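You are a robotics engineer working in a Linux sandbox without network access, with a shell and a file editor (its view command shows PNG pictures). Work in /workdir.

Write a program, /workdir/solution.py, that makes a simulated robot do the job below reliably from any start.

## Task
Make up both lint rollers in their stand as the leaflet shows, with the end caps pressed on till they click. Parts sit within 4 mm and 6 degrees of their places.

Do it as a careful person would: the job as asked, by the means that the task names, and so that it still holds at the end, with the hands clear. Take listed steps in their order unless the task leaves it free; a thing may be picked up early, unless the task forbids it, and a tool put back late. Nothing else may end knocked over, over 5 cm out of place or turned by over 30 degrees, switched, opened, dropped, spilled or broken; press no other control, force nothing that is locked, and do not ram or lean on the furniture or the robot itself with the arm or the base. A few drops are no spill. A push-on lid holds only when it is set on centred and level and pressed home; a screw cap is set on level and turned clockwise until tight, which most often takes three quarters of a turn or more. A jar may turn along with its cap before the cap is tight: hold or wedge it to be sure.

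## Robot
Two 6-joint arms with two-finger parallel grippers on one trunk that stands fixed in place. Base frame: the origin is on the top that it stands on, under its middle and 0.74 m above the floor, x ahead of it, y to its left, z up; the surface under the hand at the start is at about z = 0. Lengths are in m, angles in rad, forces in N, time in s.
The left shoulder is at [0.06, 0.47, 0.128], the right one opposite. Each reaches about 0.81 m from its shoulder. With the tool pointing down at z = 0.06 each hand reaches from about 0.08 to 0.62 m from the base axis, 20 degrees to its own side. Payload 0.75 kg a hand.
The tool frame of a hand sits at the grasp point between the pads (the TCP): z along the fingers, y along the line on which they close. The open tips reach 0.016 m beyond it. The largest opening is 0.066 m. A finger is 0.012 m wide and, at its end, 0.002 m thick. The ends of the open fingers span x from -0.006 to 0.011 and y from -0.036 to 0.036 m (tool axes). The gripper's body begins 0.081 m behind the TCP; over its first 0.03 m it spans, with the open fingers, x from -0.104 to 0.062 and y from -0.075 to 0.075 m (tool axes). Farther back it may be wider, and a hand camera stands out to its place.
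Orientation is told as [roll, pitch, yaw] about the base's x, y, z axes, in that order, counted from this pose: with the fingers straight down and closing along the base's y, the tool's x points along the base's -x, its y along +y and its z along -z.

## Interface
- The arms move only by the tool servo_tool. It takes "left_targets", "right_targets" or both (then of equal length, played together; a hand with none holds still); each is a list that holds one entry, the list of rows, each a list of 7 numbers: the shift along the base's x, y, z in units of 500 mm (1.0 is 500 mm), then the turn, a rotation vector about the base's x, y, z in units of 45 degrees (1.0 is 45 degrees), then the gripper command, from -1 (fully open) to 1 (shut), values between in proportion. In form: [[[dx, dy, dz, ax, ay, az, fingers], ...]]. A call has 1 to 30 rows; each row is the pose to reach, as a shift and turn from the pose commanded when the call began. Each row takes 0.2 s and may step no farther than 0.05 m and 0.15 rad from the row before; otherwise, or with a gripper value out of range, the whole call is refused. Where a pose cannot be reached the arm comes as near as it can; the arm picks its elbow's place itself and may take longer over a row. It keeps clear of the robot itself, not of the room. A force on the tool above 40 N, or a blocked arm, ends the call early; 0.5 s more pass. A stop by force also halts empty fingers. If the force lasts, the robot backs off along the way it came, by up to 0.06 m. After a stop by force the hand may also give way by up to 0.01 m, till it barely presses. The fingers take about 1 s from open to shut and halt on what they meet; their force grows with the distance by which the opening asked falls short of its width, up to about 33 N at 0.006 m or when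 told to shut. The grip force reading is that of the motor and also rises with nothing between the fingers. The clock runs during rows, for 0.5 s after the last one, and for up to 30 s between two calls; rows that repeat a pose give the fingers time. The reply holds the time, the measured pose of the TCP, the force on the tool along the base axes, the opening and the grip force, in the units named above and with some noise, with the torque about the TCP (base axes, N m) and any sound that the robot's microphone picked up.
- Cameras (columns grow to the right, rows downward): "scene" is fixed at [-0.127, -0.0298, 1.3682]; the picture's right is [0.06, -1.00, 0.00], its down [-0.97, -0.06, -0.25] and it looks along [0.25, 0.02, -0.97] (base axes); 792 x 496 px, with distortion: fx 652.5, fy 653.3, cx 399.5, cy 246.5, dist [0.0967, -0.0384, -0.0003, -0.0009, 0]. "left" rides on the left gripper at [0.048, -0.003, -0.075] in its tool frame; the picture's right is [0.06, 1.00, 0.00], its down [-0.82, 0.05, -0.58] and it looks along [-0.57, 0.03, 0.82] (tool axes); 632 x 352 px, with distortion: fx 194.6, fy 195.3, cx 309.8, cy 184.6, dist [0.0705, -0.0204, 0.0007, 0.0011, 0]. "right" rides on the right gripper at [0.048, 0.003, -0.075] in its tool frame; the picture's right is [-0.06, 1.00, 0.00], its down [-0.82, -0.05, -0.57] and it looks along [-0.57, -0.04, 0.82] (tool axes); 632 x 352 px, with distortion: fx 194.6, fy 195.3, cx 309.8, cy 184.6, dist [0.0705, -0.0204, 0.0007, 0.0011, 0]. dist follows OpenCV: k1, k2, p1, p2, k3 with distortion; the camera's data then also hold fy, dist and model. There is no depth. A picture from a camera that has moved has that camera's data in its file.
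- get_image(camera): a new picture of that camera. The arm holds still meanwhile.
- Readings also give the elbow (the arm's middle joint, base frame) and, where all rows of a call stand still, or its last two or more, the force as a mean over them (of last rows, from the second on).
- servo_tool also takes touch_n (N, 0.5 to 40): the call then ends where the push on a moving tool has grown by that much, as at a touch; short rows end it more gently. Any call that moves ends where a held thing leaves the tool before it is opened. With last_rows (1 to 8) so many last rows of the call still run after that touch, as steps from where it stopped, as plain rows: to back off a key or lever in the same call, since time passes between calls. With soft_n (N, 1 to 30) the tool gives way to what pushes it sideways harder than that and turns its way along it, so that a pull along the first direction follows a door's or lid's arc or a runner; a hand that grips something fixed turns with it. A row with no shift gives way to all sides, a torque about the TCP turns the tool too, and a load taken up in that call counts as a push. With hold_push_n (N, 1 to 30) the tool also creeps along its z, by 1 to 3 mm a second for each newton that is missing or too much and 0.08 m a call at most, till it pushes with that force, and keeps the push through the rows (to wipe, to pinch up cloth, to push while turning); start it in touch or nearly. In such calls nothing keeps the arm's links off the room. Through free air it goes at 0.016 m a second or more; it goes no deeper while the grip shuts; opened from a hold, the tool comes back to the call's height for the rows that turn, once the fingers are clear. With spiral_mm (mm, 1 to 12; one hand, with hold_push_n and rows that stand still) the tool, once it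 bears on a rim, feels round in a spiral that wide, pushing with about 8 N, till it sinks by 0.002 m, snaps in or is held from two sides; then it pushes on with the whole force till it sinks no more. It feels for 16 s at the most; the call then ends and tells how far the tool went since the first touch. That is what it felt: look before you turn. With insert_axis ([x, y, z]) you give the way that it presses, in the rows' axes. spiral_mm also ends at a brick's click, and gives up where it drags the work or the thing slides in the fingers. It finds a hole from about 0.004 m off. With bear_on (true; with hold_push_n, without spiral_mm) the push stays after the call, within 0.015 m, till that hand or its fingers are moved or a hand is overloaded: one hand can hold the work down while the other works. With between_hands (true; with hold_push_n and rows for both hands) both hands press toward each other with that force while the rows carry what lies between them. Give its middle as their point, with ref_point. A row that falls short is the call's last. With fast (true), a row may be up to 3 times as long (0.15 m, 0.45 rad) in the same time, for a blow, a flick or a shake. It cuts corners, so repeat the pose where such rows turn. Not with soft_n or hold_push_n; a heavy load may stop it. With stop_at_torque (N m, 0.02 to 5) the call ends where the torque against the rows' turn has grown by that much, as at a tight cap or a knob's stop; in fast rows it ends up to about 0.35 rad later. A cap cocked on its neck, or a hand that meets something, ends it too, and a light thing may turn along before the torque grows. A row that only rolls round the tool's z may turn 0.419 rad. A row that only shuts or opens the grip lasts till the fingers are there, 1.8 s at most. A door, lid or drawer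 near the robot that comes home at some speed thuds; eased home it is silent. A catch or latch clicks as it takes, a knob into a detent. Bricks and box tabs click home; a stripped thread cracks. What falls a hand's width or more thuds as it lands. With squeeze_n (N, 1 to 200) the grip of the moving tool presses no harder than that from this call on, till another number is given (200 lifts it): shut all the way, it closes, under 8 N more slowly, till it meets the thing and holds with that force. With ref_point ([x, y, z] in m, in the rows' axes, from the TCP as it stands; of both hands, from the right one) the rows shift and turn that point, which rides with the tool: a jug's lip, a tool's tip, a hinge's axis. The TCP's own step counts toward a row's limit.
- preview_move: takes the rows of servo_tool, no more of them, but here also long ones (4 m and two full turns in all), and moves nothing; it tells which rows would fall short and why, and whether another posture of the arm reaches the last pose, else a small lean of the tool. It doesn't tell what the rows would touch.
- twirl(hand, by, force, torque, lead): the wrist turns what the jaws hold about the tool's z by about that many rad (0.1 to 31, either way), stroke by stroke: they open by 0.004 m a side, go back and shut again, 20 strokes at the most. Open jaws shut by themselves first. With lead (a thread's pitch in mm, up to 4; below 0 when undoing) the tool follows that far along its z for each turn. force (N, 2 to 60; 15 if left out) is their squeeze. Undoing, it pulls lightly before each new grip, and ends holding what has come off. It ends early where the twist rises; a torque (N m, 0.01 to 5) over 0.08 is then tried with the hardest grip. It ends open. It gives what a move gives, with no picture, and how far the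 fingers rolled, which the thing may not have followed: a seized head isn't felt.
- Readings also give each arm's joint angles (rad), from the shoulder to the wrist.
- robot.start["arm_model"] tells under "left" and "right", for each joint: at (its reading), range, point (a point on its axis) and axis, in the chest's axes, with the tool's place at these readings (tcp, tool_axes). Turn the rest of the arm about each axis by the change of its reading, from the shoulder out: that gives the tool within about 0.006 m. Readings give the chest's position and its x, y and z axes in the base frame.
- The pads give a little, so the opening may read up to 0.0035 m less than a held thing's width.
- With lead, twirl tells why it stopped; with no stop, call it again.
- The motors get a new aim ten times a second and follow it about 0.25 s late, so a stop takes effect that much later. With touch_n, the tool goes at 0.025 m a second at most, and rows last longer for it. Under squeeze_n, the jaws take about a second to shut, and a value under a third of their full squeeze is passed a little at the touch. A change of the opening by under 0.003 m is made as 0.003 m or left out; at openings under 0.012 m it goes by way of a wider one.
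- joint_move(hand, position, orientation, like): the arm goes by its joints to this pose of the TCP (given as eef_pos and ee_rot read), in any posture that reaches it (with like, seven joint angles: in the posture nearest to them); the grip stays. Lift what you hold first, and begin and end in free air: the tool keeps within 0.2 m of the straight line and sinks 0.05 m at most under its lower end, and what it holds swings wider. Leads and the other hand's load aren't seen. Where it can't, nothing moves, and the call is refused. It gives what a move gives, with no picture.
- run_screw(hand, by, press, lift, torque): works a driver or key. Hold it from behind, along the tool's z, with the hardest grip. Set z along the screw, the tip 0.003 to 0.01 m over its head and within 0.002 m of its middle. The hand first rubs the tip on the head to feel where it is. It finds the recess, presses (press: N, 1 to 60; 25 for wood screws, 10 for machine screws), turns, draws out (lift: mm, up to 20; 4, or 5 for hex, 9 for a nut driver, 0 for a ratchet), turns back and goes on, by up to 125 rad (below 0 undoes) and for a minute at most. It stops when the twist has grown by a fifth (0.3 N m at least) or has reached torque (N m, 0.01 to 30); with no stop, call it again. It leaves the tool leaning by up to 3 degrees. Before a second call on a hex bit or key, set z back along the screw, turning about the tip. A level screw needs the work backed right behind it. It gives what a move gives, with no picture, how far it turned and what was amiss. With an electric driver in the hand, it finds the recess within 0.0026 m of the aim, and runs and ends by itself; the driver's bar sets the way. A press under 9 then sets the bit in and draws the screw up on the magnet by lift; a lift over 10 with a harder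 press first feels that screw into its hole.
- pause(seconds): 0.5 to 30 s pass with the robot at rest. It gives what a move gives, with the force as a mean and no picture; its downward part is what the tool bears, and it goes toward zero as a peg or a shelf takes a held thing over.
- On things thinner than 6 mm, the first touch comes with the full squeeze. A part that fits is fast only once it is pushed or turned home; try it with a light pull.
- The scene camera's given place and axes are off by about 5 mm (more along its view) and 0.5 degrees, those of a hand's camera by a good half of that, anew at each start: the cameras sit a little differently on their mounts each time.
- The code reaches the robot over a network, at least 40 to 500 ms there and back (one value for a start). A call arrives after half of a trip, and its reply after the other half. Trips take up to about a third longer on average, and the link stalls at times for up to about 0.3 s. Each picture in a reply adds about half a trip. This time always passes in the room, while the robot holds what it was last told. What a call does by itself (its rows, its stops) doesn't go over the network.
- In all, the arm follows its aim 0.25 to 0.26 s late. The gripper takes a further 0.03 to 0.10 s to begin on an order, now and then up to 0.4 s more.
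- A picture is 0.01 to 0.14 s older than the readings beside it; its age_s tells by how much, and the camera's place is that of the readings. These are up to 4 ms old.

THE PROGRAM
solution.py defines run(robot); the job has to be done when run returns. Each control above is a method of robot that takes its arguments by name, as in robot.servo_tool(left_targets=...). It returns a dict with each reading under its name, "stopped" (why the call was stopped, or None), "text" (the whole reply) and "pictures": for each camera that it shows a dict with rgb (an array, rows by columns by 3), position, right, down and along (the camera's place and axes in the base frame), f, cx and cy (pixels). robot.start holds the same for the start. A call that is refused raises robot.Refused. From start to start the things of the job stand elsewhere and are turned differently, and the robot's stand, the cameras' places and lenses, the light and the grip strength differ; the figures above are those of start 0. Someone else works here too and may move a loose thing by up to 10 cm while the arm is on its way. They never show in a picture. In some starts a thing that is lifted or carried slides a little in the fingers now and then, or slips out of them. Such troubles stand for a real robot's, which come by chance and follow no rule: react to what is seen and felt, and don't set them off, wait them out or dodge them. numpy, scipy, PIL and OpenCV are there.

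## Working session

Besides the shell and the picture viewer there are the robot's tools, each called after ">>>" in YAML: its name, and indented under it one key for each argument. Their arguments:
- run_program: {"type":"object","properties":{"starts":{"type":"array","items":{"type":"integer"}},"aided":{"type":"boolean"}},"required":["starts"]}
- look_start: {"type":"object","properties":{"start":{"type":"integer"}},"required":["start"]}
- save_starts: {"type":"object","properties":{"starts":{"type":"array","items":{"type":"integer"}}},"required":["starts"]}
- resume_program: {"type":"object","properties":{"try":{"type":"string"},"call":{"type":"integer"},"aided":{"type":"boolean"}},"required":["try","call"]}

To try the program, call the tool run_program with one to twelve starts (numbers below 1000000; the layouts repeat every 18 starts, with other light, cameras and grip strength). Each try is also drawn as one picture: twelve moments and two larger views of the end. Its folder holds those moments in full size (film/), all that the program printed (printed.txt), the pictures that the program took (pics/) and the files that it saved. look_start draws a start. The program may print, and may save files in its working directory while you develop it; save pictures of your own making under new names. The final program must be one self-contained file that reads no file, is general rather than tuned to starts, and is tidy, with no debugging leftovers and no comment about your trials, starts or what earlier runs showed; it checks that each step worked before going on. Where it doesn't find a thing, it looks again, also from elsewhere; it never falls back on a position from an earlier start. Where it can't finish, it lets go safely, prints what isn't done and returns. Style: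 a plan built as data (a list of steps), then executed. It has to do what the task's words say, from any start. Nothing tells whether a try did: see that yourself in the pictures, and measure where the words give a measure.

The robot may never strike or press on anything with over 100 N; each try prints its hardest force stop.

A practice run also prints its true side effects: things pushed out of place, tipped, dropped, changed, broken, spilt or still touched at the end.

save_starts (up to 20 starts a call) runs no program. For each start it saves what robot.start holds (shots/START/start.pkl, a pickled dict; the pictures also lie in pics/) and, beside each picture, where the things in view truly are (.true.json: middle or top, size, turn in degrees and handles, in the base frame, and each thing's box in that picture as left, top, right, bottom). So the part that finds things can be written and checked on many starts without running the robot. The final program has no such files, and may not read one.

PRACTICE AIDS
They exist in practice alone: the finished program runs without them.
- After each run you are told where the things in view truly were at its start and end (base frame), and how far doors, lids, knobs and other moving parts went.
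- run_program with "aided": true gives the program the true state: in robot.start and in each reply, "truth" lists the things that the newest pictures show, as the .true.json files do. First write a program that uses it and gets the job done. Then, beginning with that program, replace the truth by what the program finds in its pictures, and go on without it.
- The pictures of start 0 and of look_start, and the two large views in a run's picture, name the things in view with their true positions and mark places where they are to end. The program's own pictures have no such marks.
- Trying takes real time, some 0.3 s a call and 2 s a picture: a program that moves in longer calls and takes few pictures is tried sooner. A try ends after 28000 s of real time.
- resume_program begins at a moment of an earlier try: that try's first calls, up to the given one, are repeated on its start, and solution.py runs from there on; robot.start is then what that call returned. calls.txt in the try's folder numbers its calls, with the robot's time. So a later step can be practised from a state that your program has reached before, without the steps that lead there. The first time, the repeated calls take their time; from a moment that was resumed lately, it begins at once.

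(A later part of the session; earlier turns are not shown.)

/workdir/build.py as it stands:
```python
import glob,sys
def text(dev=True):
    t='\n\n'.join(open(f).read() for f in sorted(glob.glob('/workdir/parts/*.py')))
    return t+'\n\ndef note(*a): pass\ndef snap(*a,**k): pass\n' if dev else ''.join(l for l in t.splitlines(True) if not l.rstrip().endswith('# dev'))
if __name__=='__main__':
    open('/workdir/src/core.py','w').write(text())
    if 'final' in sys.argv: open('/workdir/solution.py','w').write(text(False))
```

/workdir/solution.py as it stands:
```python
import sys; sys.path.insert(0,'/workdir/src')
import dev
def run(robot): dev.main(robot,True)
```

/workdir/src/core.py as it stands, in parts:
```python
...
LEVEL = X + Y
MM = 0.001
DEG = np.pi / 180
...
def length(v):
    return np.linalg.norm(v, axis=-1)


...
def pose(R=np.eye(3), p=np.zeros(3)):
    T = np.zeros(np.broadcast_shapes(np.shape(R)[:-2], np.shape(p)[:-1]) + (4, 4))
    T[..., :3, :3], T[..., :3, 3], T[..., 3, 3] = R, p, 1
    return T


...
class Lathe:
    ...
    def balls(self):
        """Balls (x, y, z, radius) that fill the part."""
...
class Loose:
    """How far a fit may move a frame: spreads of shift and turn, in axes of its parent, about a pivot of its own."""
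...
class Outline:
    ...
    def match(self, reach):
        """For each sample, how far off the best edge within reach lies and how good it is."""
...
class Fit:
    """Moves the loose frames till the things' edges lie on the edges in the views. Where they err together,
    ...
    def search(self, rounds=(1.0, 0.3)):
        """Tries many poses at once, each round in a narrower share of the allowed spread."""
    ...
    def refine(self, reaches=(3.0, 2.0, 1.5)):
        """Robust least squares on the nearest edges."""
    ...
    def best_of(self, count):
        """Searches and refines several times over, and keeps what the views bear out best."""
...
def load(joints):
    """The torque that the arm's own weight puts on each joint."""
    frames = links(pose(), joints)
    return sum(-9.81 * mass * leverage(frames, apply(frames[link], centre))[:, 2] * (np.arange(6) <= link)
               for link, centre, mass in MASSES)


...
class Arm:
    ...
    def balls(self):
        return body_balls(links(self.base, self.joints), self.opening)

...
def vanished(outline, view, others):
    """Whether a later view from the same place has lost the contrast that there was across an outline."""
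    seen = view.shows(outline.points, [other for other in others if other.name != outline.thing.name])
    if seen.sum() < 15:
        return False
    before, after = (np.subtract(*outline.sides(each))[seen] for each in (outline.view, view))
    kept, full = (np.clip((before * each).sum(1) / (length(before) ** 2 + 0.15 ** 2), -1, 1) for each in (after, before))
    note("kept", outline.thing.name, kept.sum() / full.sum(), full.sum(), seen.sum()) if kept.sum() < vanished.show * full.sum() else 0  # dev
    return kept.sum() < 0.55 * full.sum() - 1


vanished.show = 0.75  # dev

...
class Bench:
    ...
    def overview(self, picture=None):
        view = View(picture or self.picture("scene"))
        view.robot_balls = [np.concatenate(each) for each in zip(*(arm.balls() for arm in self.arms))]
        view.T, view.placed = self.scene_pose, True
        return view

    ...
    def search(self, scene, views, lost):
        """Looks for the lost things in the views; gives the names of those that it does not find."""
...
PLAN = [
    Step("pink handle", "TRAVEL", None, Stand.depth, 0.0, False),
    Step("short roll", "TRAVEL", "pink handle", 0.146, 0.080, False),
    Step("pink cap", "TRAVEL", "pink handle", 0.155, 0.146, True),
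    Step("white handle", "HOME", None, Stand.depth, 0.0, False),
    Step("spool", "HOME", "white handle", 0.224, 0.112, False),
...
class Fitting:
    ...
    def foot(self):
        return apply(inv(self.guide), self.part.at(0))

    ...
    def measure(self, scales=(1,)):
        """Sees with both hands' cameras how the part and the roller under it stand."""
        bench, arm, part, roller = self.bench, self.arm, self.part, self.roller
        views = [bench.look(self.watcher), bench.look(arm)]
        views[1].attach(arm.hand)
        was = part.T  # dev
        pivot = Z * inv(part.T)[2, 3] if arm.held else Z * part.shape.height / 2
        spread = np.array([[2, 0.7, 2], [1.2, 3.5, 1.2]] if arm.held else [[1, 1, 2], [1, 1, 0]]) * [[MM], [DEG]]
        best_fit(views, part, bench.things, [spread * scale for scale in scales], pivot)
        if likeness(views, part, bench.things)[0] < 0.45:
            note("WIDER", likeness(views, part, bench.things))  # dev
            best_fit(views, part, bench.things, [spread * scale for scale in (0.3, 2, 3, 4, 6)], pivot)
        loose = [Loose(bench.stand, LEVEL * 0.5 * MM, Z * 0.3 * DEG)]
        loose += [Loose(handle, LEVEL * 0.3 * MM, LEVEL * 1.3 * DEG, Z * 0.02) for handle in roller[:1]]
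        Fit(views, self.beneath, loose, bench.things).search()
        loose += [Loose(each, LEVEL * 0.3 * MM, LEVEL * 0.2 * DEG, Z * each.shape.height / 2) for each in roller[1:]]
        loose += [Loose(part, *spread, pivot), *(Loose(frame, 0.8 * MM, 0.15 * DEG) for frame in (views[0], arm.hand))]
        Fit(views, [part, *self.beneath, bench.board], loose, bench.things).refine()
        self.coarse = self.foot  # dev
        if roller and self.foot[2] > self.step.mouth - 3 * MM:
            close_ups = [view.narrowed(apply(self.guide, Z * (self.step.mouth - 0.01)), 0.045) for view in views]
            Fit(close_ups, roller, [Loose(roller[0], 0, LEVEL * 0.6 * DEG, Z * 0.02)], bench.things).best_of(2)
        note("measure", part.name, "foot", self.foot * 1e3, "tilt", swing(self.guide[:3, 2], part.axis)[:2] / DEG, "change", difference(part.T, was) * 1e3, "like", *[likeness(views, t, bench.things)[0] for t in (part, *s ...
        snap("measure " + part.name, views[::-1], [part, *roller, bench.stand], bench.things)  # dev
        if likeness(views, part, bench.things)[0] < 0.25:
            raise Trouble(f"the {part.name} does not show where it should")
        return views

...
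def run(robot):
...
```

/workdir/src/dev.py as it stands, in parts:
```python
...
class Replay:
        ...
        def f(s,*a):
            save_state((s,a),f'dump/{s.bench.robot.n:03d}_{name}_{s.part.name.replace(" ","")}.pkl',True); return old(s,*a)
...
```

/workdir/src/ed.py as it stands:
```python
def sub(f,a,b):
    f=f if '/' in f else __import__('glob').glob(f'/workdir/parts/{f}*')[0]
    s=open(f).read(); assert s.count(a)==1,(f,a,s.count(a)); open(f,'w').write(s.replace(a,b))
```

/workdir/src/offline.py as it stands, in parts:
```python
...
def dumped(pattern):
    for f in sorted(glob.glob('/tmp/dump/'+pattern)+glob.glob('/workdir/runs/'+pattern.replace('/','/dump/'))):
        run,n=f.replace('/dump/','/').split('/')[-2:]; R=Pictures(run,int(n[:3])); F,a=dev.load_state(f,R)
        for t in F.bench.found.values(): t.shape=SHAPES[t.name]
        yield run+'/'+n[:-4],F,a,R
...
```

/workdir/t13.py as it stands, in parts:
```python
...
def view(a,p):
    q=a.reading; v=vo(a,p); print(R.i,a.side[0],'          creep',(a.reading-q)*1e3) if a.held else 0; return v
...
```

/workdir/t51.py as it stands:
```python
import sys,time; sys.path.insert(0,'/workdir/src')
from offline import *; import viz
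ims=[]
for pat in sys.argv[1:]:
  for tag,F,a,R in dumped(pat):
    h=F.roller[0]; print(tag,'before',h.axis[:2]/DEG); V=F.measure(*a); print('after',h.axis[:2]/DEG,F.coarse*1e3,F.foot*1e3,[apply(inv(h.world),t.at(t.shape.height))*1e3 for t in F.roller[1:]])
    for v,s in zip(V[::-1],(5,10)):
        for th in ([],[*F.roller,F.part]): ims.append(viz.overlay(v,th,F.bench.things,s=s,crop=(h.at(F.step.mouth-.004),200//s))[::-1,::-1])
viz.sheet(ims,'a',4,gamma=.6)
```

```bash
cd /workdir && export OMP_NUM_THREADS=1 OPENBLAS_NUM_THREADS=1 && python3 - <<'E'
import sys; sys.path.insert(0,'src')
from ed import sub
sub('70','    if seen.sum() < 15:\n','    if seen.sum() < max(20, 0.35 * len(seen)):\n')
sub('70','kept.sum() < 0.55 * full.sum() - 1','kept.sum() < full.sum() / 3')
sub('70','vanished.show = 0.75','vanished.show = 0.5')
sub('75','''        view.robot_balls = [np.concatenate(each) for each in zip(*(arm.balls() for arm in self.arms))]
        view.T, view.placed = self.scene_pose, True
''','''        centres, radii = map(np.concatenate, zip(*(arm.balls() for arm in self.arms)))
        view.T, view.placed, view.robot_balls = self.scene_pose, True, (centres, radii + 0.015)
''')
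E
python3 build.py; grep -nE "CAUGHT|measure pink cap|plan" runs/019_start116/out.txt | cut -c1-210 | sed -n 1,60p
```

```text
18:38 plan pink handle right 1.53 slope 35.0 h 63.02 [ 0.6  0.6  1.4  0.2  1.8  0.7]
37:93 plan pink handle right 1.52 slope 35.0 h 63.02 [ 0.6  0.6  1.4  0.2  1.8  0.7]
55:147 plan pink handle right 1.53 slope 35.0 h 63.02 [ 0.6  0.6  1.4  0.2  1.8  0.7]
73:204 plan pink handle right 1.53 slope 35.0 h 63.02 [ 0.6  0.6  1.4  0.2  1.8  0.7]
91:259 plan pink handle right 1.53 slope 35.0 h 63.02 [ 0.6  0.6  1.4  0.2  1.8  0.7]
109:318 plan pink handle right 1.53 slope 35.0 h 63.02 [ 0.6  0.6  1.4  0.2  1.8  0.7]
152:363 plan short roll right 1.49 slope 55.0 h 38.46 [ 1.4 -0.   2.2 -0.8  0.7  1.5]
201:415 plan pink cap right 0.35 slope 55.0 h 19.01 [ 0.3  0.1  1.9  0.1  0.8  0. ]
215:436 measure pink cap foot [ -3.3  -2.4 174.7] tilt [ 0.7  0.3] change [ 0.6  1.6 -1.4 -9.1 12.9  6.6] like 0.72 0.82 0.23 0.68 [[0.58, 49.0], [0.8, 83.0]] handle [ 0.2 -0.4  0. ] [ 0.5  0.9]
222:441 measure pink cap foot [   0.1    0.   158.9] tilt [ 0.  -0.1] change [ 0.   0.1  0.  -2.6  0.1  1.9] like 0.7 0.85 0.21 0.61 [[0.54, 47.0], [0.79, 83.0]] handle [ 0.2 -0.5  0. ] [ 0.6  1. ]
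230:444 measure pink cap foot [  0.8  -0.4 155.3] tilt [ 1.5 -0.9] change [ 0.1 -0.  -0.2  1.4  0.8 -1. ] like 0.7 0.85 0.22 0.62 [[0.53, 45.0], [0.78, 83.0]] handle [ 0.1 -0.8  0. ] [ 0.8  1.7]
235:444 CAUGHT
239:451 measure pink cap foot [   0.2    1.5  158.9] tilt [-0.3  0.5] change [-0.   0.   0.1 -2.2  1.6  1.6] like 0.72 0.85 0.21 0.6 [[0.6, 46.0], [0.79, 83.0]] handle [ 0.2 -0.6  0. ] [ 0.5  1.1]
246:457 measure pink cap foot [ -0.1   0.2 159.3] tilt [ 0.5  0.1] change [-0.1 -0.   0.1  0.3 -1.9 -0.2] like 0.71 0.84 0.22 0.61 [[0.56, 47.0], [0.79, 83.0]] handle [ 0.2 -0.7  0. ] [ 0.5  1.1]
254:460 measure pink cap foot [ -0.8   0.8 155.5] tilt [ 1.3 -1.4] change [ 0.1  0.  -0.1  1.   2.1 -0.7] like 0.73 0.84 0.23 0.61 [[0.61, 45.0], [0.8, 83.0]] handle [-0.  -0.8  0. ] [ 1.3  1.7]
259:460 CAUGHT
263:465 measure pink cap foot [   4.     1.9  158.7] tilt [-0.6  0.7] change [-0.  -0.1  0.   1.3  0.8 -0.9] like 0.71 0.84 0.22 0.57 [[0.61, 46.0], [0.77, 83.0]] handle [ 0.2 -0.7  0. ] [ 0.4  1.1]
270:469 measure pink cap foot [   0.5    0.7  159.2] tilt [ 0.1 -0.2] change [-0.1 -0.   0.1 -0.9 -0.8  0.6] like 0.72 0.85 0.22 0.61 [[0.6, 46.0], [0.79, 83.0]] handle [ 0.2 -0.7  0. ] [ 0.5  1.2]
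278:472 measure pink cap foot [   0.7    0.4  155.6] tilt [ 1.5 -1.3] change [ 0.   0.  -0.1  0.4  0.3 -0.3] like 0.71 0.85 0.24 0.59 [[0.55, 45.0], [0.8, 83.0]] handle [-0.  -0.9  0. ] [ 1.2  1.8]
283:472 CAUGHT
287:483 measure pink cap foot [ -0.3   0.2 157.5] tilt [-0.6  0.8] change [-0.   0.   0.  -0.1  0.3  0.1] like 0.73 0.85 0.23 0.58 [[0.62, 45.0], [0.78, 83.0]] handle [ 0.2 -0.8  0. ] [ 0.5  1.2]
295:486 measure pink cap foot [ -0.2   0.2 155.7] tilt [ 1.5  0.1] change [ 0.1 -0.  -0.2 -0.1  1.3  0.1] like 0.72 0.83 0.21 0.6 [[0.59, 46.0], [0.8, 83.0]] handle [ 0.3 -1.   0. ] [ 0.1  1.6]
300:486 CAUGHT
304:493 measure pink cap foot [ -0.7   0.5 159.1] tilt [-0.  -0.3] change [-0.1  0.   0.1 -1.6 -0.3  1.2] like 0.73 0.84 0.23 0.6 [[0.63, 45.0], [0.79, 83.0]] handle [ 0.1 -0.9  0. ] [ 0.5  1.2]
311:497 measure pink cap foot [  1.2  -0.8 158.8] tilt [-0.1 -0.1] change [-0.1  0.   0.2  1.3 -1.4 -0.9] like 0.71 0.84 0.24 0.61 [[0.55, 45.0], [0.79, 83.0]] handle [ 0.2 -0.9  0. ] [ 0.4  1.2]
319:500 measure pink cap foot [  1.6  -1.3 155.7] tilt [ 2.1 -1.5] change [ 0.1 -0.  -0.2  0.9  0.8 -0.7] like 0.71 0.85 0.24 0.6 [[0.57, 45.0], [0.79, 83.0]] handle [-0.1 -1.3  0. ] [ 1.2  2.4]
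324:500 CAUGHT
328:505 measure pink cap foot [   1.     4.7  160. ] tilt [-1.4  0.6] change [ 0.1 -0.  -0.1  1.1  1.9 -0.8] like 0.72 0.85 0.22 0.57 [[0.62, 45.0], [0.77, 83.0]] handle [ 0.1 -0.8  0. ] [ 0.6  1. ]
335:516 measure pink cap foot [   0.3    0.1  158.7] tilt [ 0.  0.] change [-0.2  0.   0.2 -0.4 -1.2  0.3] like 0.72 0.85 0.22 0.6 [[0.58, 45.0], [0.79, 83.0]] handle [ 0.1 -0.9  0. ] [ 0.5  1.1]
342:526 measure pink cap foot [ -1.    0.9 158.9] tilt [ 0.1  0. ] change [ 0.   0.  -0.  -0.6  0.3  0.5] like 0.73 0.85 0.23 0.59 [[0.62, 45.0], [0.8, 83.0]] handle [ 0.1 -0.9  0. ] [ 0.5  1.1]
350:529 measure pink cap foot [ -0.6   1.8 155.7] tilt [ 1.7 -1.3] change [ 0.1  0.  -0.2  0.9  0.6 -0.7] like 0.71 0.85 0.23 0.59 [[0.58, 46.0], [0.79, 83.0]] handle [-0.1 -1.1  0. ] [ 1.1  1.9]
355:529 CAUGHT
359:535 measure pink cap foot [   0.6    1.4  159.6] tilt [-0.4  0.8] change [-0.  -0.1  0.   0.4  1.3 -0.3] like 0.73 0.85 0.23 0.59 [[0.62, 46.0], [0.79, 83.0]] handle [ 0.1 -0.9  0. ] [ 0.5  1.1]
366:547 measure pink cap foot [  0.7  -1.6 157.5] tilt [-0.   0.1] change [-0.1  0.   0.2 -0.8 -0.9  0.6] like 0.71 0.85 0.25 0.59 [[0.55, 45.0], [0.79, 83.0]] handle [ 0.1 -1.   0. ] [ 0.4  1.2]
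373:552 measure pink cap foot [  0.   -0.7 159.4] tilt [-0.1 -0.2] change [-0.   0.  -0.   0.4 -0.3 -0.3] like 0.71 0.85 0.24 0.6 [[0.57, 45.0], [0.79, 83.0]] handle [ 0.1 -0.9  0. ] [ 0.4  1.1]
381:555 measure pink cap foot [ -0.9  -1.8 147.8] tilt [ 0.1 -0.2] change [ 0.1 -0.1 -0.2  1.8  1.8 -1.3] like 0.7 0.85 0.3 0.56 [[0.55, 47.0], [0.79, 83.0]] handle [ 0.  -1.2  0. ] [ 0.6  1.5]
392:560 measure pink cap foot [ -1.3  -2.2 146.6] tilt [ 0.5 -0.3] change [-0.9 -2.7  0.7 11.3 -3.4  0. ] like 0.65 0.82 0.29 0.59 [[0.57, 71.0], [0.7, 105.0]] handle [ 0.  -1.2  0. ] [ 0.7  1.3]
397:561 plan white handle left 1.22 slope 15.0 h 76.78 [-0.7  0.2  1.9 -0.4  1.2 -0.5]
440:602 plan spool right 1.45 slope 45.0 h 54.12 [ 1.5  0.2  2.  -1.   0.8  1.7]
494:650 plan long roll right 1.24 slope 55.0 h 54.46 [ 1.4  0.3  1.6 -0.6  0.7  1. ]
552:691 plan white cap left 0.54 slope 55.0 h 19.01 [-1.3  0.3  1.7 -0.2  0.7  1.3]
568:743 plan white cap left 0.82 slope 55.0 h 19.01 [-1.2  0.3  1.9 -0.8  0.7  1.4]
617:780 plan cover right 2.03 slope 45.0 h 62.12 [ 1.1  0.1  2.  -0.6  1.5  2.4]
```

```bash
cd /workdir && export OMP_NUM_THREADS=1 OPENBLAS_NUM_THREADS=1 && python3 t51.py '019_start116/412_m*' '019_start116/439_m*'
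```

```text
019_start116/412_measure_shortroll before [ 0.7  1.4]
after [ 0.4  0.8] [-1.1 -0.4 80.9] [-1.1 -0.4 80.9] []
019_start116/439_measure_pinkcap before [ 0.5  0.9]
after [ 0.6  1. ] [   0.1    0.   158.9] [   0.1    0.   158.9] [array([ -1.7,  -1.3, 144. ])]
```

View /workdir/pics/a.png

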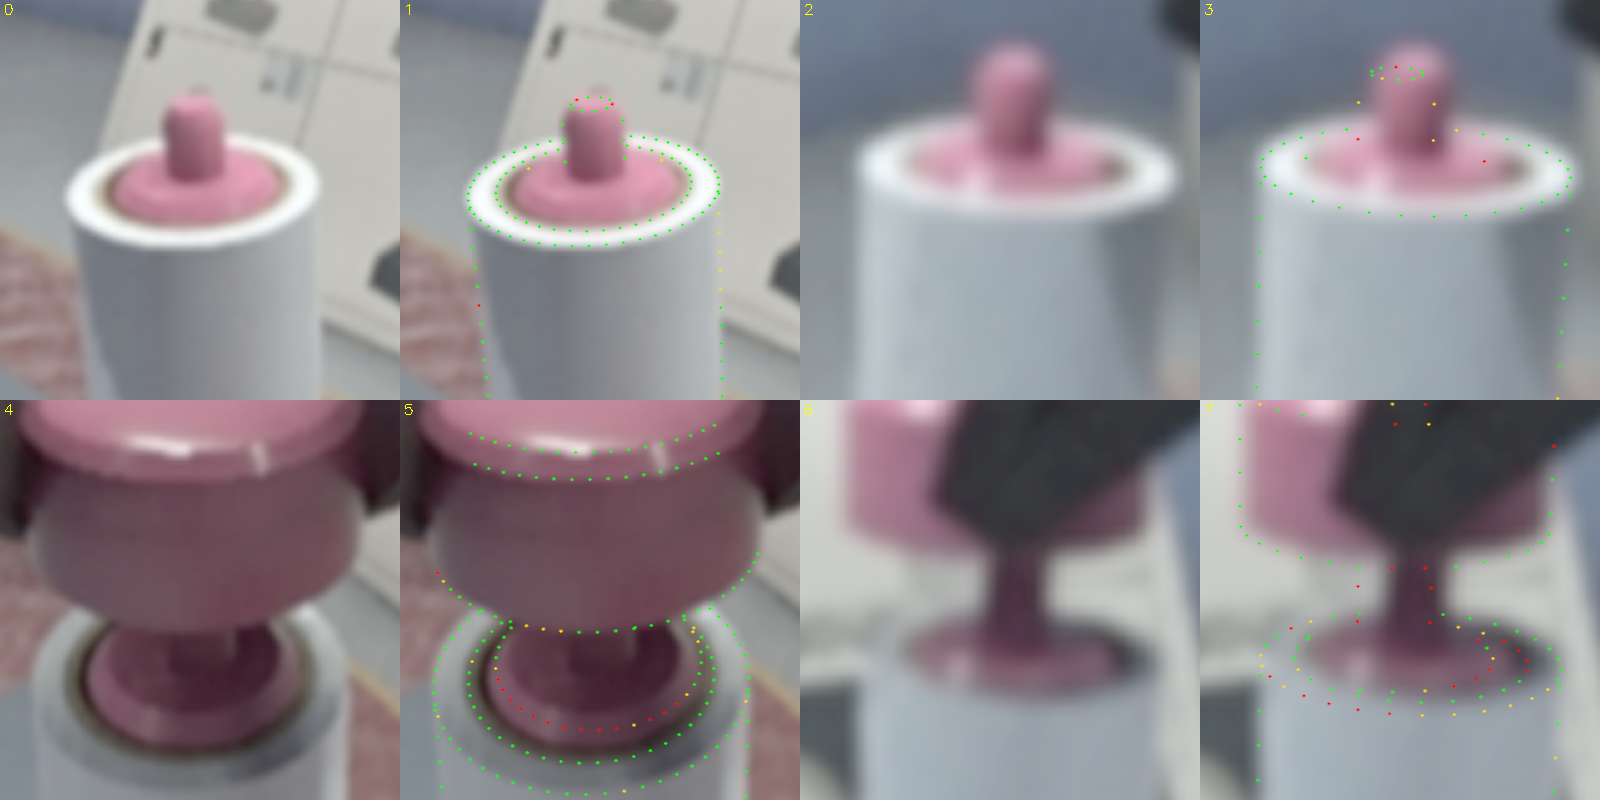

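```bash
cd /workdir && export OMP_NUM_THREADS=1 OPENBLAS_NUM_THREADS=1 && cat > t50.py <<'E'
import sys,time,re; sys.path.insert(0,'/workdir/src')
from offline import *
from multiprocessing import Pool
def one(run):
    L=[l for l in open(run+'/out.txt') if re.match(r'\d+ (measure|CAUGHT)',l)]; out=[]
    for a,b,c in zip(L,L[1:],L[2:]):
        m=re.match(r'(\d+) measure (.*) foot \[(.*?)\]',a); n=re.match(r'(\d+) measure (.*) foot \[(.*?)\]',b)
        if not(m and n) or not re.search(sys.argv[2],m[2]): continue
        mouth=[s.mouth for s in PLAN if s.part==m[2]][0]*1e3
        if float(m[3].split()[2])>mouth+1.5 and float(n[3].split()[2])<mouth+1.6 and int(n[1])-int(m[1])==3:
            for tag,F,args,R in dumped(f'{run[5:]}/{int(m[1])-2:03d}_m*'):
                F.measure(*args); out.append((m[2],'CAUGHT' in c,length(F.foot[:2])*1e3,tag[9:16]))
    return out
R=sum(Pool(2).map(one,sorted(glob.glob('runs/'+sys.argv[1]+'*')),1),[])
for name in sorted({r[0] for r in R}):
    for c in (False,True):
        v=sorted((r[2],r[3]) for r in R if r[0]==name and r[1]==c)
        print(name,'CAUGHT' if c else 'ok',len(v),'mean %.2f'%np.mean([x for x,_ in v] or [0]),' '.join(('%.1f(%s)'%x if c or x[0]>1.4 else '%.1f'%x[0]) for x in v))
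E
time python3 t50.py '01[89]' 'cap|long|cover'
```

```text
cover ok 14 mean 0.57 0.2 0.2 0.3 0.3 0.4 0.4 0.5 0.6 0.6 0.7 0.7 0.8 1.1 1.3
cover CAUGHT 0 mean 0.00 
long roll ok 15 mean 0.62 0.2 0.3 0.4 0.4 0.5 0.5 0.6 0.6 0.6 0.7 0.7 0.9 0.9 1.0 1.0
long roll CAUGHT 0 mean 0.00 
pink cap ok 16 mean 0.47 0.0 0.1 0.1 0.2 0.2 0.3 0.4 0.6 0.6 0.6 0.6 0.7 0.7 0.7 0.7 0.9
pink cap CAUGHT 6 mean 0.73 0.1(116/439) 0.3(116/455) 0.3(116/481) 0.9(116/467) 1.4(116/524) 1.4(116/495)
white cap ok 16 mean 0.57 0.1 0.2 0.3 0.3 0.5 0.5 0.5 0.6 0.6 0.7 0.7 0.7 0.8 0.9 0.9 1.0
white cap CAUGHT 0 mean 0.00 
real	0m39.452s
user	1m7.672s
sys	0m1.757s
```

```bash
cd /workdir && export OMP_NUM_THREADS=1 OPENBLAS_NUM_THREADS=1 && cp parts/80_work.py /tmp/80.bak && python3 - <<'E'
import sys; sys.path.insert(0,'src')
from ed import sub
sub('80','''        loose = [Loose(bench.stand, LEVEL * 0.5 * MM, Z * 0.3 * DEG)]
''','''        for rider in roller[1:]:
            rider.T = pose(p=Z * rider.T[2, 3])
        loose = [Loose(bench.stand, LEVEL * 0.5 * MM, Z * 0.3 * DEG)]
''')
sub('80','LEVEL * 0.3 * MM, LEVEL * 0.2 * DEG','LEVEL * 0.5 * MM, LEVEL * 0.2 * DEG')
E
python3 build.py; time python3 t50.py '01[89]' 'cap|long|cover'; python3 t51.py '019_start116/439_m*' '019_start116/550_m*' '019_start116/481_m*'
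```

```text
cover ok 14 mean 0.58 0.2 0.2 0.3 0.3 0.3 0.5 0.5 0.5 0.6 0.7 0.8 0.9 1.1 1.3
cover CAUGHT 0 mean 0.00 
long roll ok 15 mean 0.62 0.2 0.4 0.4 0.4 0.5 0.5 0.5 0.5 0.7 0.7 0.7 0.9 0.9 1.0 1.0
long roll CAUGHT 0 mean 0.00 
pink cap ok 16 mean 0.68 0.2 0.2 0.3 0.4 0.4 0.4 0.4 0.5 0.6 0.7 1.0 1.0 1.0 1.2 1.3 1.3
pink cap CAUGHT 6 mean 2.22 1.9(116/481) 2.1(116/439) 2.1(116/455) 2.2(116/495) 2.3(116/524) 2.8(116/467)
white cap ok 16 mean 1.05 0.3 0.3 0.4 0.4 0.6 0.7 0.9 0.9 1.0 1.1 1.3 1.5(104/718) 1.5(116/769) 1.8(117/348) 1.9(100/524) 2.0(115/367)
white cap CAUGHT 0 mean 0.00 
019_start116/439_measure_pinkcap before [ 0.5  0.9]
after [ 0.   0.4] [   1.6    1.4  159. ] [   1.5    1.4  159. ] [array([ -0.3,  -0. , 144. ])]
019_start116/550_measure_pinkcap before [ 0.4  1.2]
after [ 0.   0.6] [   1.1    0.5  159.4] [   1.1    0.5  159.4] [array([ -0.3,  -0. , 144. ])]
019_start116/481_measure_pinkcap before [ 1.2  1.8]
after [ 0.1  0.6] [   1.     1.6  157.5] [   1.     1.6  157.5] [array([ -0.2,  -0.1, 144. ])]
real	0m39.687s
user	1m8.025s
sys	0m2.155s
```

View /workdir/pics/a.png

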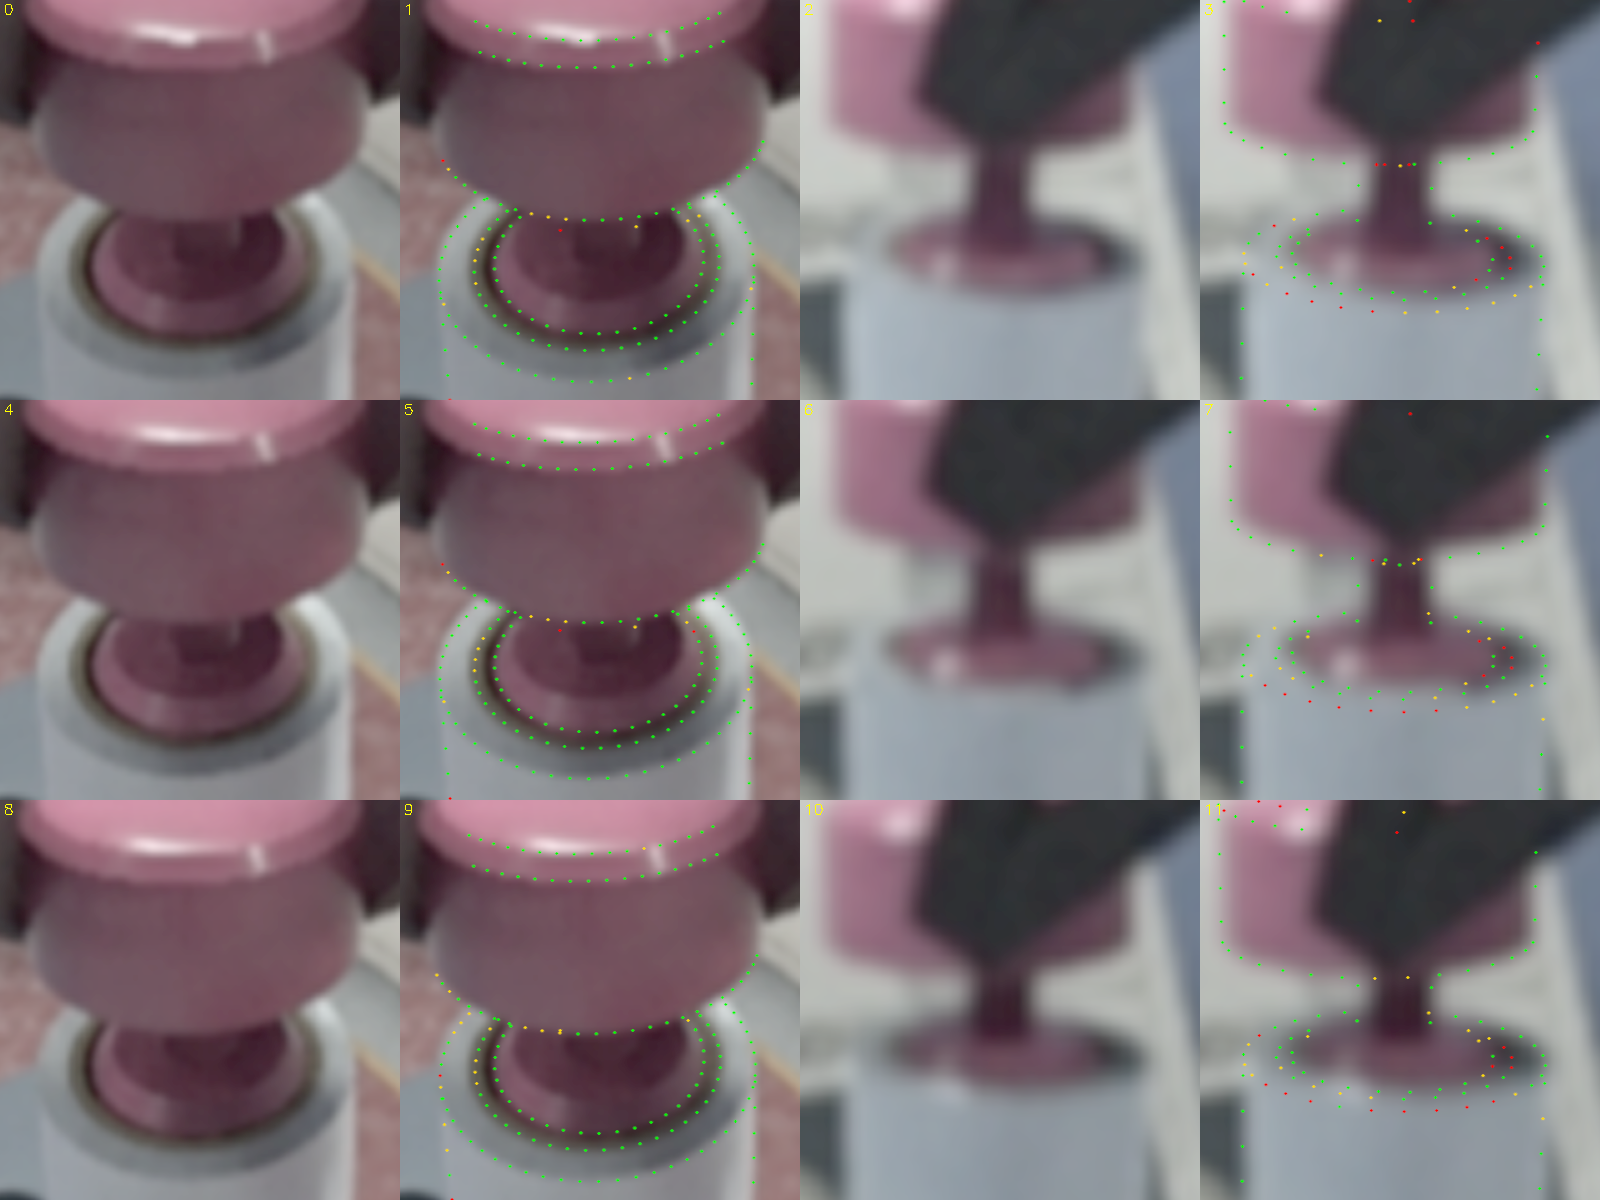

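```bash
cd /workdir && export OMP_NUM_THREADS=1 OPENBLAS_NUM_THREADS=1 && python3 - <<'E'
import sys; sys.path.insert(0,'src')
from ed import sub
sub('80','''        loose += [Loose(each, LEVEL * 0.5 * MM, LEVEL * 0.2 * DEG, Z * each.shape.height / 2) for each in roller[1:]]
        loose += [Loose(part, *spread, pivot), *(Loose(frame, 0.8 * MM, 0.15 * DEG) for frame in (views[0], arm.hand))]
        Fit(views, [part, *self.beneath, bench.board], loose, bench.things).refine()
''','''        play = [Loose(each, LEVEL * 0.7 * MM, LEVEL * 0.2 * DEG, Z * each.shape.height / 2) for each in roller[1:]]
        loose += [Loose(part, *spread, pivot), *(Loose(frame, 0.8 * MM, 0.15 * DEG) for frame in (views[0], arm.hand))]
        Fit(views, [part, *self.beneath, bench.board], loose + play, bench.things).refine()
''')
sub('80','''            Fit(close_ups, roller, [Loose(roller[0], 0, LEVEL * 0.6 * DEG, Z * 0.02)], bench.things).best_of(2)
''','''            lean = Loose(roller[0], 0, LEVEL * 0.6 * DEG, Z * 0.02)
            Fit(close_ups, roller, [lean], bench.things).best_of(2)
            Fit(close_ups, roller, [lean, *play], bench.things).refine()
''')
E
python3 build.py; time python3 t50.py '01[89]' 'cap|long|cover'; python3 t51.py '019_start115/367_m*' '018_start100/524_m*' '019_start117/348_m*'
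```

```text
cover ok 14 mean 0.58 0.2 0.2 0.2 0.2 0.3 0.5 0.5 0.5 0.6 0.7 0.8 0.9 1.1 1.5(112/425)
cover CAUGHT 0 mean 0.00 
long roll ok 15 mean 0.62 0.2 0.4 0.4 0.4 0.5 0.5 0.5 0.5 0.7 0.7 0.7 0.9 0.9 1.0 1.0
long roll CAUGHT 0 mean 0.00 
pink cap ok 16 mean 0.70 0.2 0.2 0.3 0.4 0.4 0.4 0.4 0.5 0.7 0.8 0.9 1.0 1.1 1.2 1.3 1.4(117/160)
pink cap CAUGHT 6 mean 2.17 1.8(116/481) 2.0(116/455) 2.1(116/439) 2.2(116/524) 2.2(116/495) 2.7(116/467)
white cap ok 16 mean 1.01 0.2 0.3 0.3 0.4 0.6 0.6 0.9 0.9 1.0 1.0 1.2 1.2 1.5(116/769) 1.7(117/348) 1.9(115/367) 2.5(100/524)
white cap CAUGHT 0 mean 0.00 
019_start115/367_measure_whitecap before [-0.1  0.2]
after [ 0.1 -0.3] [   0.5    1.8  228.2] [   0.5    1.8  228.2] [array([ -0.4,   0.3, 214. ]), array([  0.4,  -0.5, 212. ])]
018_start100/524_measure_whitecap before [ 0.1  0.3]
after [ 0.   1.2] [ -0.6  -0.5 227.3] [  0.4  -2.5 227.3] [array([  0.2,  -0.1, 214. ]), array([ -0.1,   0.3, 212. ])]
019_start117/348_measure_whitecap before [-0.2 -0.2]
after [ 0.1 -0.3] [ -1.3   1.  228.2] [ -1.3   1.  228.2] [array([ -0.3,   0. , 214. ]), array([  0.3,  -0.4, 212. ])]
real	0m44.607s
user	1m14.684s
sys	0m1.955s
```

View /workdir/pics/a.png

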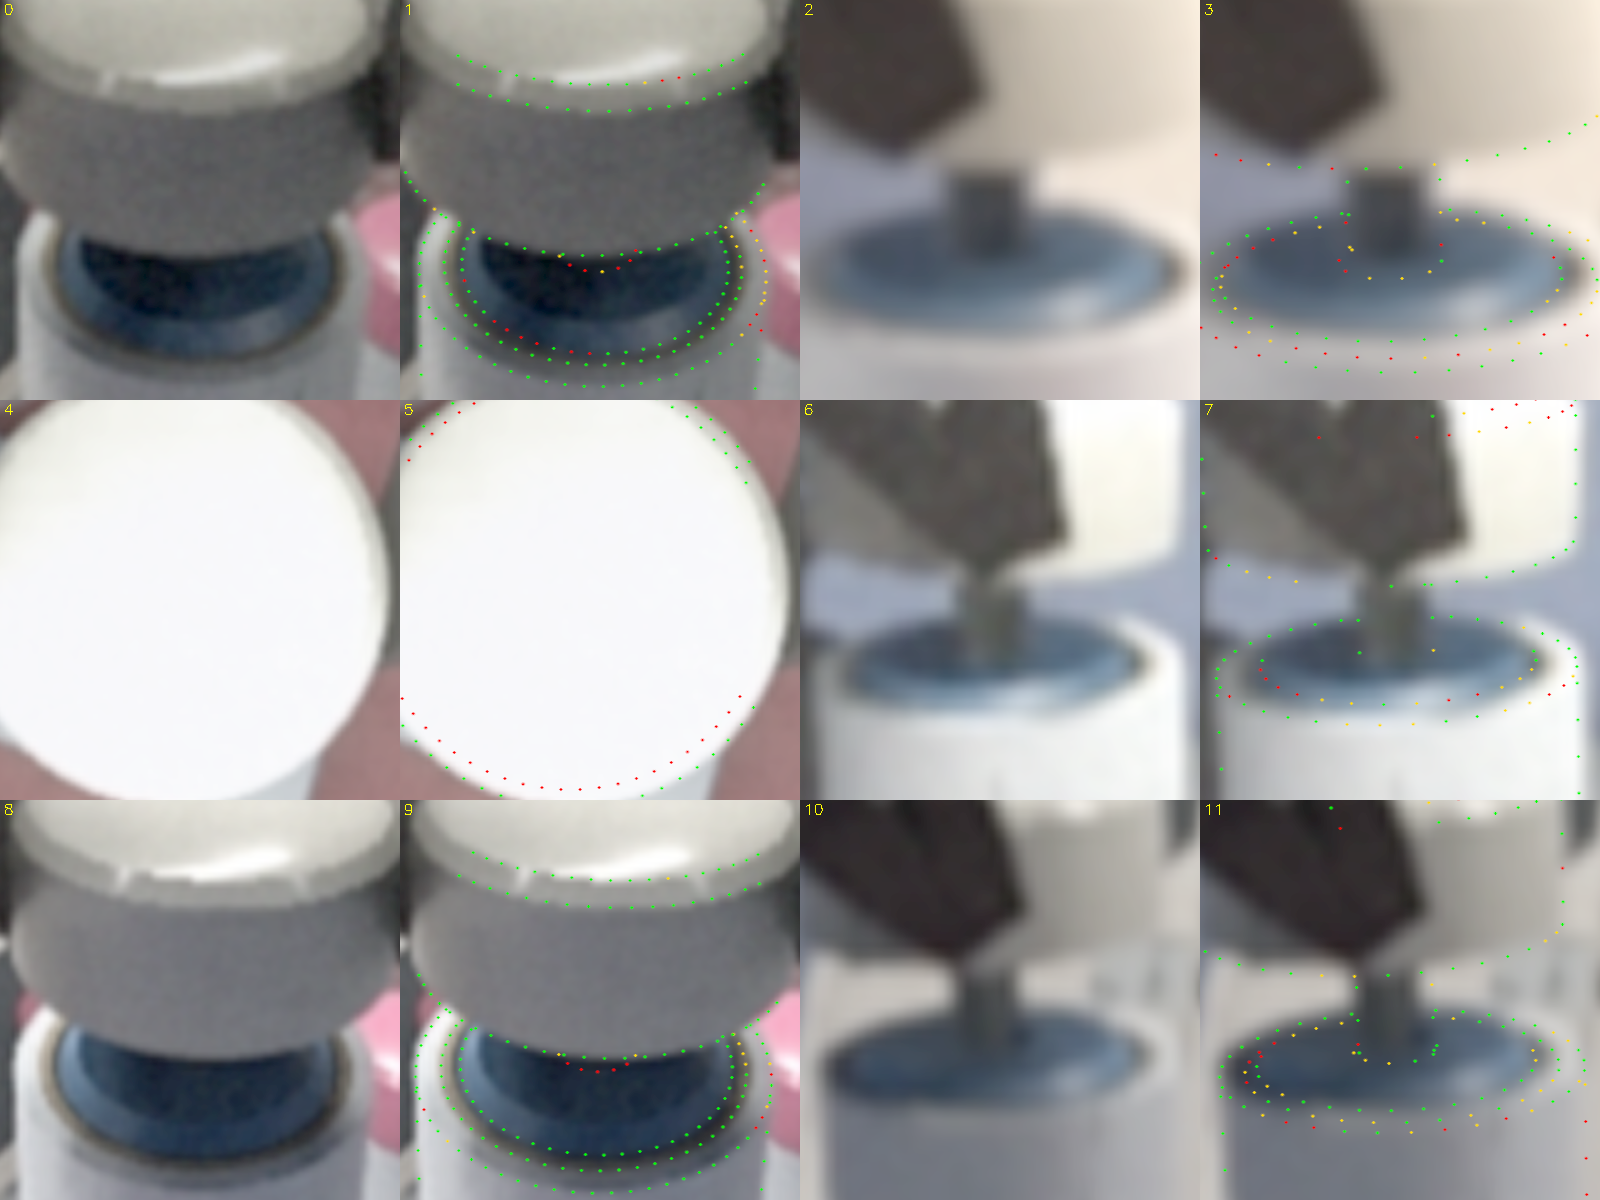

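```bash
cd /workdir && export OMP_NUM_THREADS=1 OPENBLAS_NUM_THREADS=1 && cp /tmp/80.bak parts/80_work.py && python3 - <<'E'
import sys; sys.path.insert(0,'src')
from ed import sub
sub('80','''        loose = [Loose(bench.stand, LEVEL * 0.5 * MM, Z * 0.3 * DEG)]
''','''        for each in roller[1:]:
            each.T = pose(p=Z * each.T[2, 3])
        loose = [Loose(bench.stand, LEVEL * 0.5 * MM, Z * 0.3 * DEG)]
''')
sub('80','LEVEL * 0.3 * MM, LEVEL * 0.2 * DEG','LEVEL * 0.5 * MM, LEVEL * 0.2 * DEG')
E
python3 build.py; cat runs/019_start106/printed.txt | cut -c1-400; grep -nE "TROUBLE|plan " runs/019_start106/out.txt | cut -c1-200; grep -n -i refus runs/019_start106/calls.txt | cut -c1-400
```

```text
Fitting the pink handle: a move of the right arm was refused: it found no way there; nothing moved.
Fitting the pink handle: a move of the right arm was refused: it found no way there; nothing moved.
Fitting the short roll: the cover has been moved.
Fitting the short roll: the cover has been moved.
Fitting the pink cap: the pink cap is not where it was.
Fitting the cover: the left arm stopped: stopped (left hand): the force on the tool passed its limit at 40 N (the readings are from after the stop); the commanded pose is now the measured one.
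Fitting the cover: the left arm stopped: stopped (left hand): the force on the tool passed its limit at 40 N (the readings are from after the stop); the commanded pose is now the measured one.
Fitting the cover: the cover has been moved.
Both rollers are made up.
18:38 plan pink handle right 1.3 slope 25.0 h 61.96 [ 0.5  0.4  1.5  0.4  1.5  0.4]
30:56 TROUBLE a move of the right arm was refused: it found no way there; nothing moved
33:60 TROUBLE a move of the right arm was refused: it found no way there; nothing moved
40:71 plan pink handle right 1.31 slope 25.0 h 61.96 [ 0.5  0.4  1.5  0.4  1.5  0.4]
81:110 plan short roll right 2.0 slope 45.0 h 38.12 [ 0.8  0.5  1.5 -0.4  1.8  2.7]
88:126 TROUBLE the cover has been moved
97:172 plan short roll right 1.98 slope 45.0 h 38.12 [ 0.8  0.5  1.5 -0.4  1.8  2.7]
103:179 TROUBLE the cover has been moved
113:227 plan short roll right 2.07 slope 45.0 h 38.12 [ 0.8  0.5  1.5 -0.4  1.8  2.7]
163:273 plan pink cap left 0.57 slope 55.0 h 19.01 [-1.4  0.5  1.4  0.6  0.9 -1.3]
168:282 TROUBLE the pink cap is not where it was
180:324 plan pink cap left 1.25 slope 55.0 h 19.01 [-1.3  0.6  1.3  0.5  0.7 -0.8]
226:366 plan white handle left 1.27 slope 25.0 h 77.27 [-0.5  0.3  1.6 -0.4  1.4 -0.3]
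270:411 plan spool left 1.4 slope 45.0 h 54.12 [-1.5  0.3  1.8  0.8  1.3 -2.1]
323:461 plan long roll left 2.89 slope 25.0 h 53.27 [-1.1  0.5  1.4 -0.4  1.4 -1.1]
395:521 plan white cap left 1.14 slope 55.0 h 19.01 [-0.8  0.1  2.2  0.8  0.9 -1.8]
444:557 plan cover left 1.58 slope 45.0 h 62.12 [-1.3  0.7  1.   0.   0.6  0. ]
457:574 TROUBLE the left arm stopped: stopped (left hand): the force on the tool passed its limit at 40 N (the readings are from after the stop); the commanded pose is now the measured one
462:579 TROUBLE the left arm stopped: stopped (left hand): the force on the tool passed its limit at 40 N (the readings are from after the stop); the commanded pose is now the measured one
472:589 TROUBLE the cover has been moved
536:670 plan cover left 1.18 slope 45.0 h 62.12 [-1.5  0.6  1.5  1.   0.6 -1.1]
```

```bash
cd /workdir && sed -n 54,68p runs/019_start106/calls.txt | cut -c1-420; python3 - <<'E'
import sys; sys.path.insert(0,'/workdir/src')
import pickle, numpy as np
np.set_printoptions(precision=2,suppress=True)
f=open('runs/019_start106/log.pkl','rb')
for i in range(64):
    n,k,r=pickle.load(f)
    if i>50 and n=='joint_move': print(i,k['hand'],np.array(k['like']),np.array(r[k['hand']+'_joint angles']),np.array(k['position']),r['clock'])
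E
```

```text
54 85.3 s joint_move
55 86.7 s joint_move
56 88.1 s joint_move
57 90.8 s pause
58 91.0 s get_image
59 91.2 s get_image
60 91.7 s get_image
61 94.9 s pause
62 95.0 s get_image
63 95.2 s get_image
64 95.8 s get_image
65 97.7 s joint_move
66 99.2 s joint_move
67 99.3 s get_image
68 104.9 s servo_tool
51 right [0.6  0.44 0.   1.66 0.42 1.28 0.33] [0.6  0.47 0.   1.67 0.42 1.28 0.33] [ 0.35 -0.18  0.04] 78.9
54 right [0.68 0.31 0.   1.59 0.26 1.29 0.28] [0.68 0.35 0.   1.6  0.27 1.29 0.29] [ 0.36 -0.16  0.11] 85.3
55 right [ 0.71  0.2   0.    1.67 -0.13  0.82  0.53] [ 0.7   0.23  0.    1.67 -0.13  0.82  0.54] [ 0.45 -0.16  0.15] 86.7
56 right [ 0.74  0.09  0.    1.73 -0.53  0.35  0.77] [ 0.74  0.13  0.    1.73 -0.53  0.36  0.77] [ 0.49 -0.13  0.25] 88.1
```

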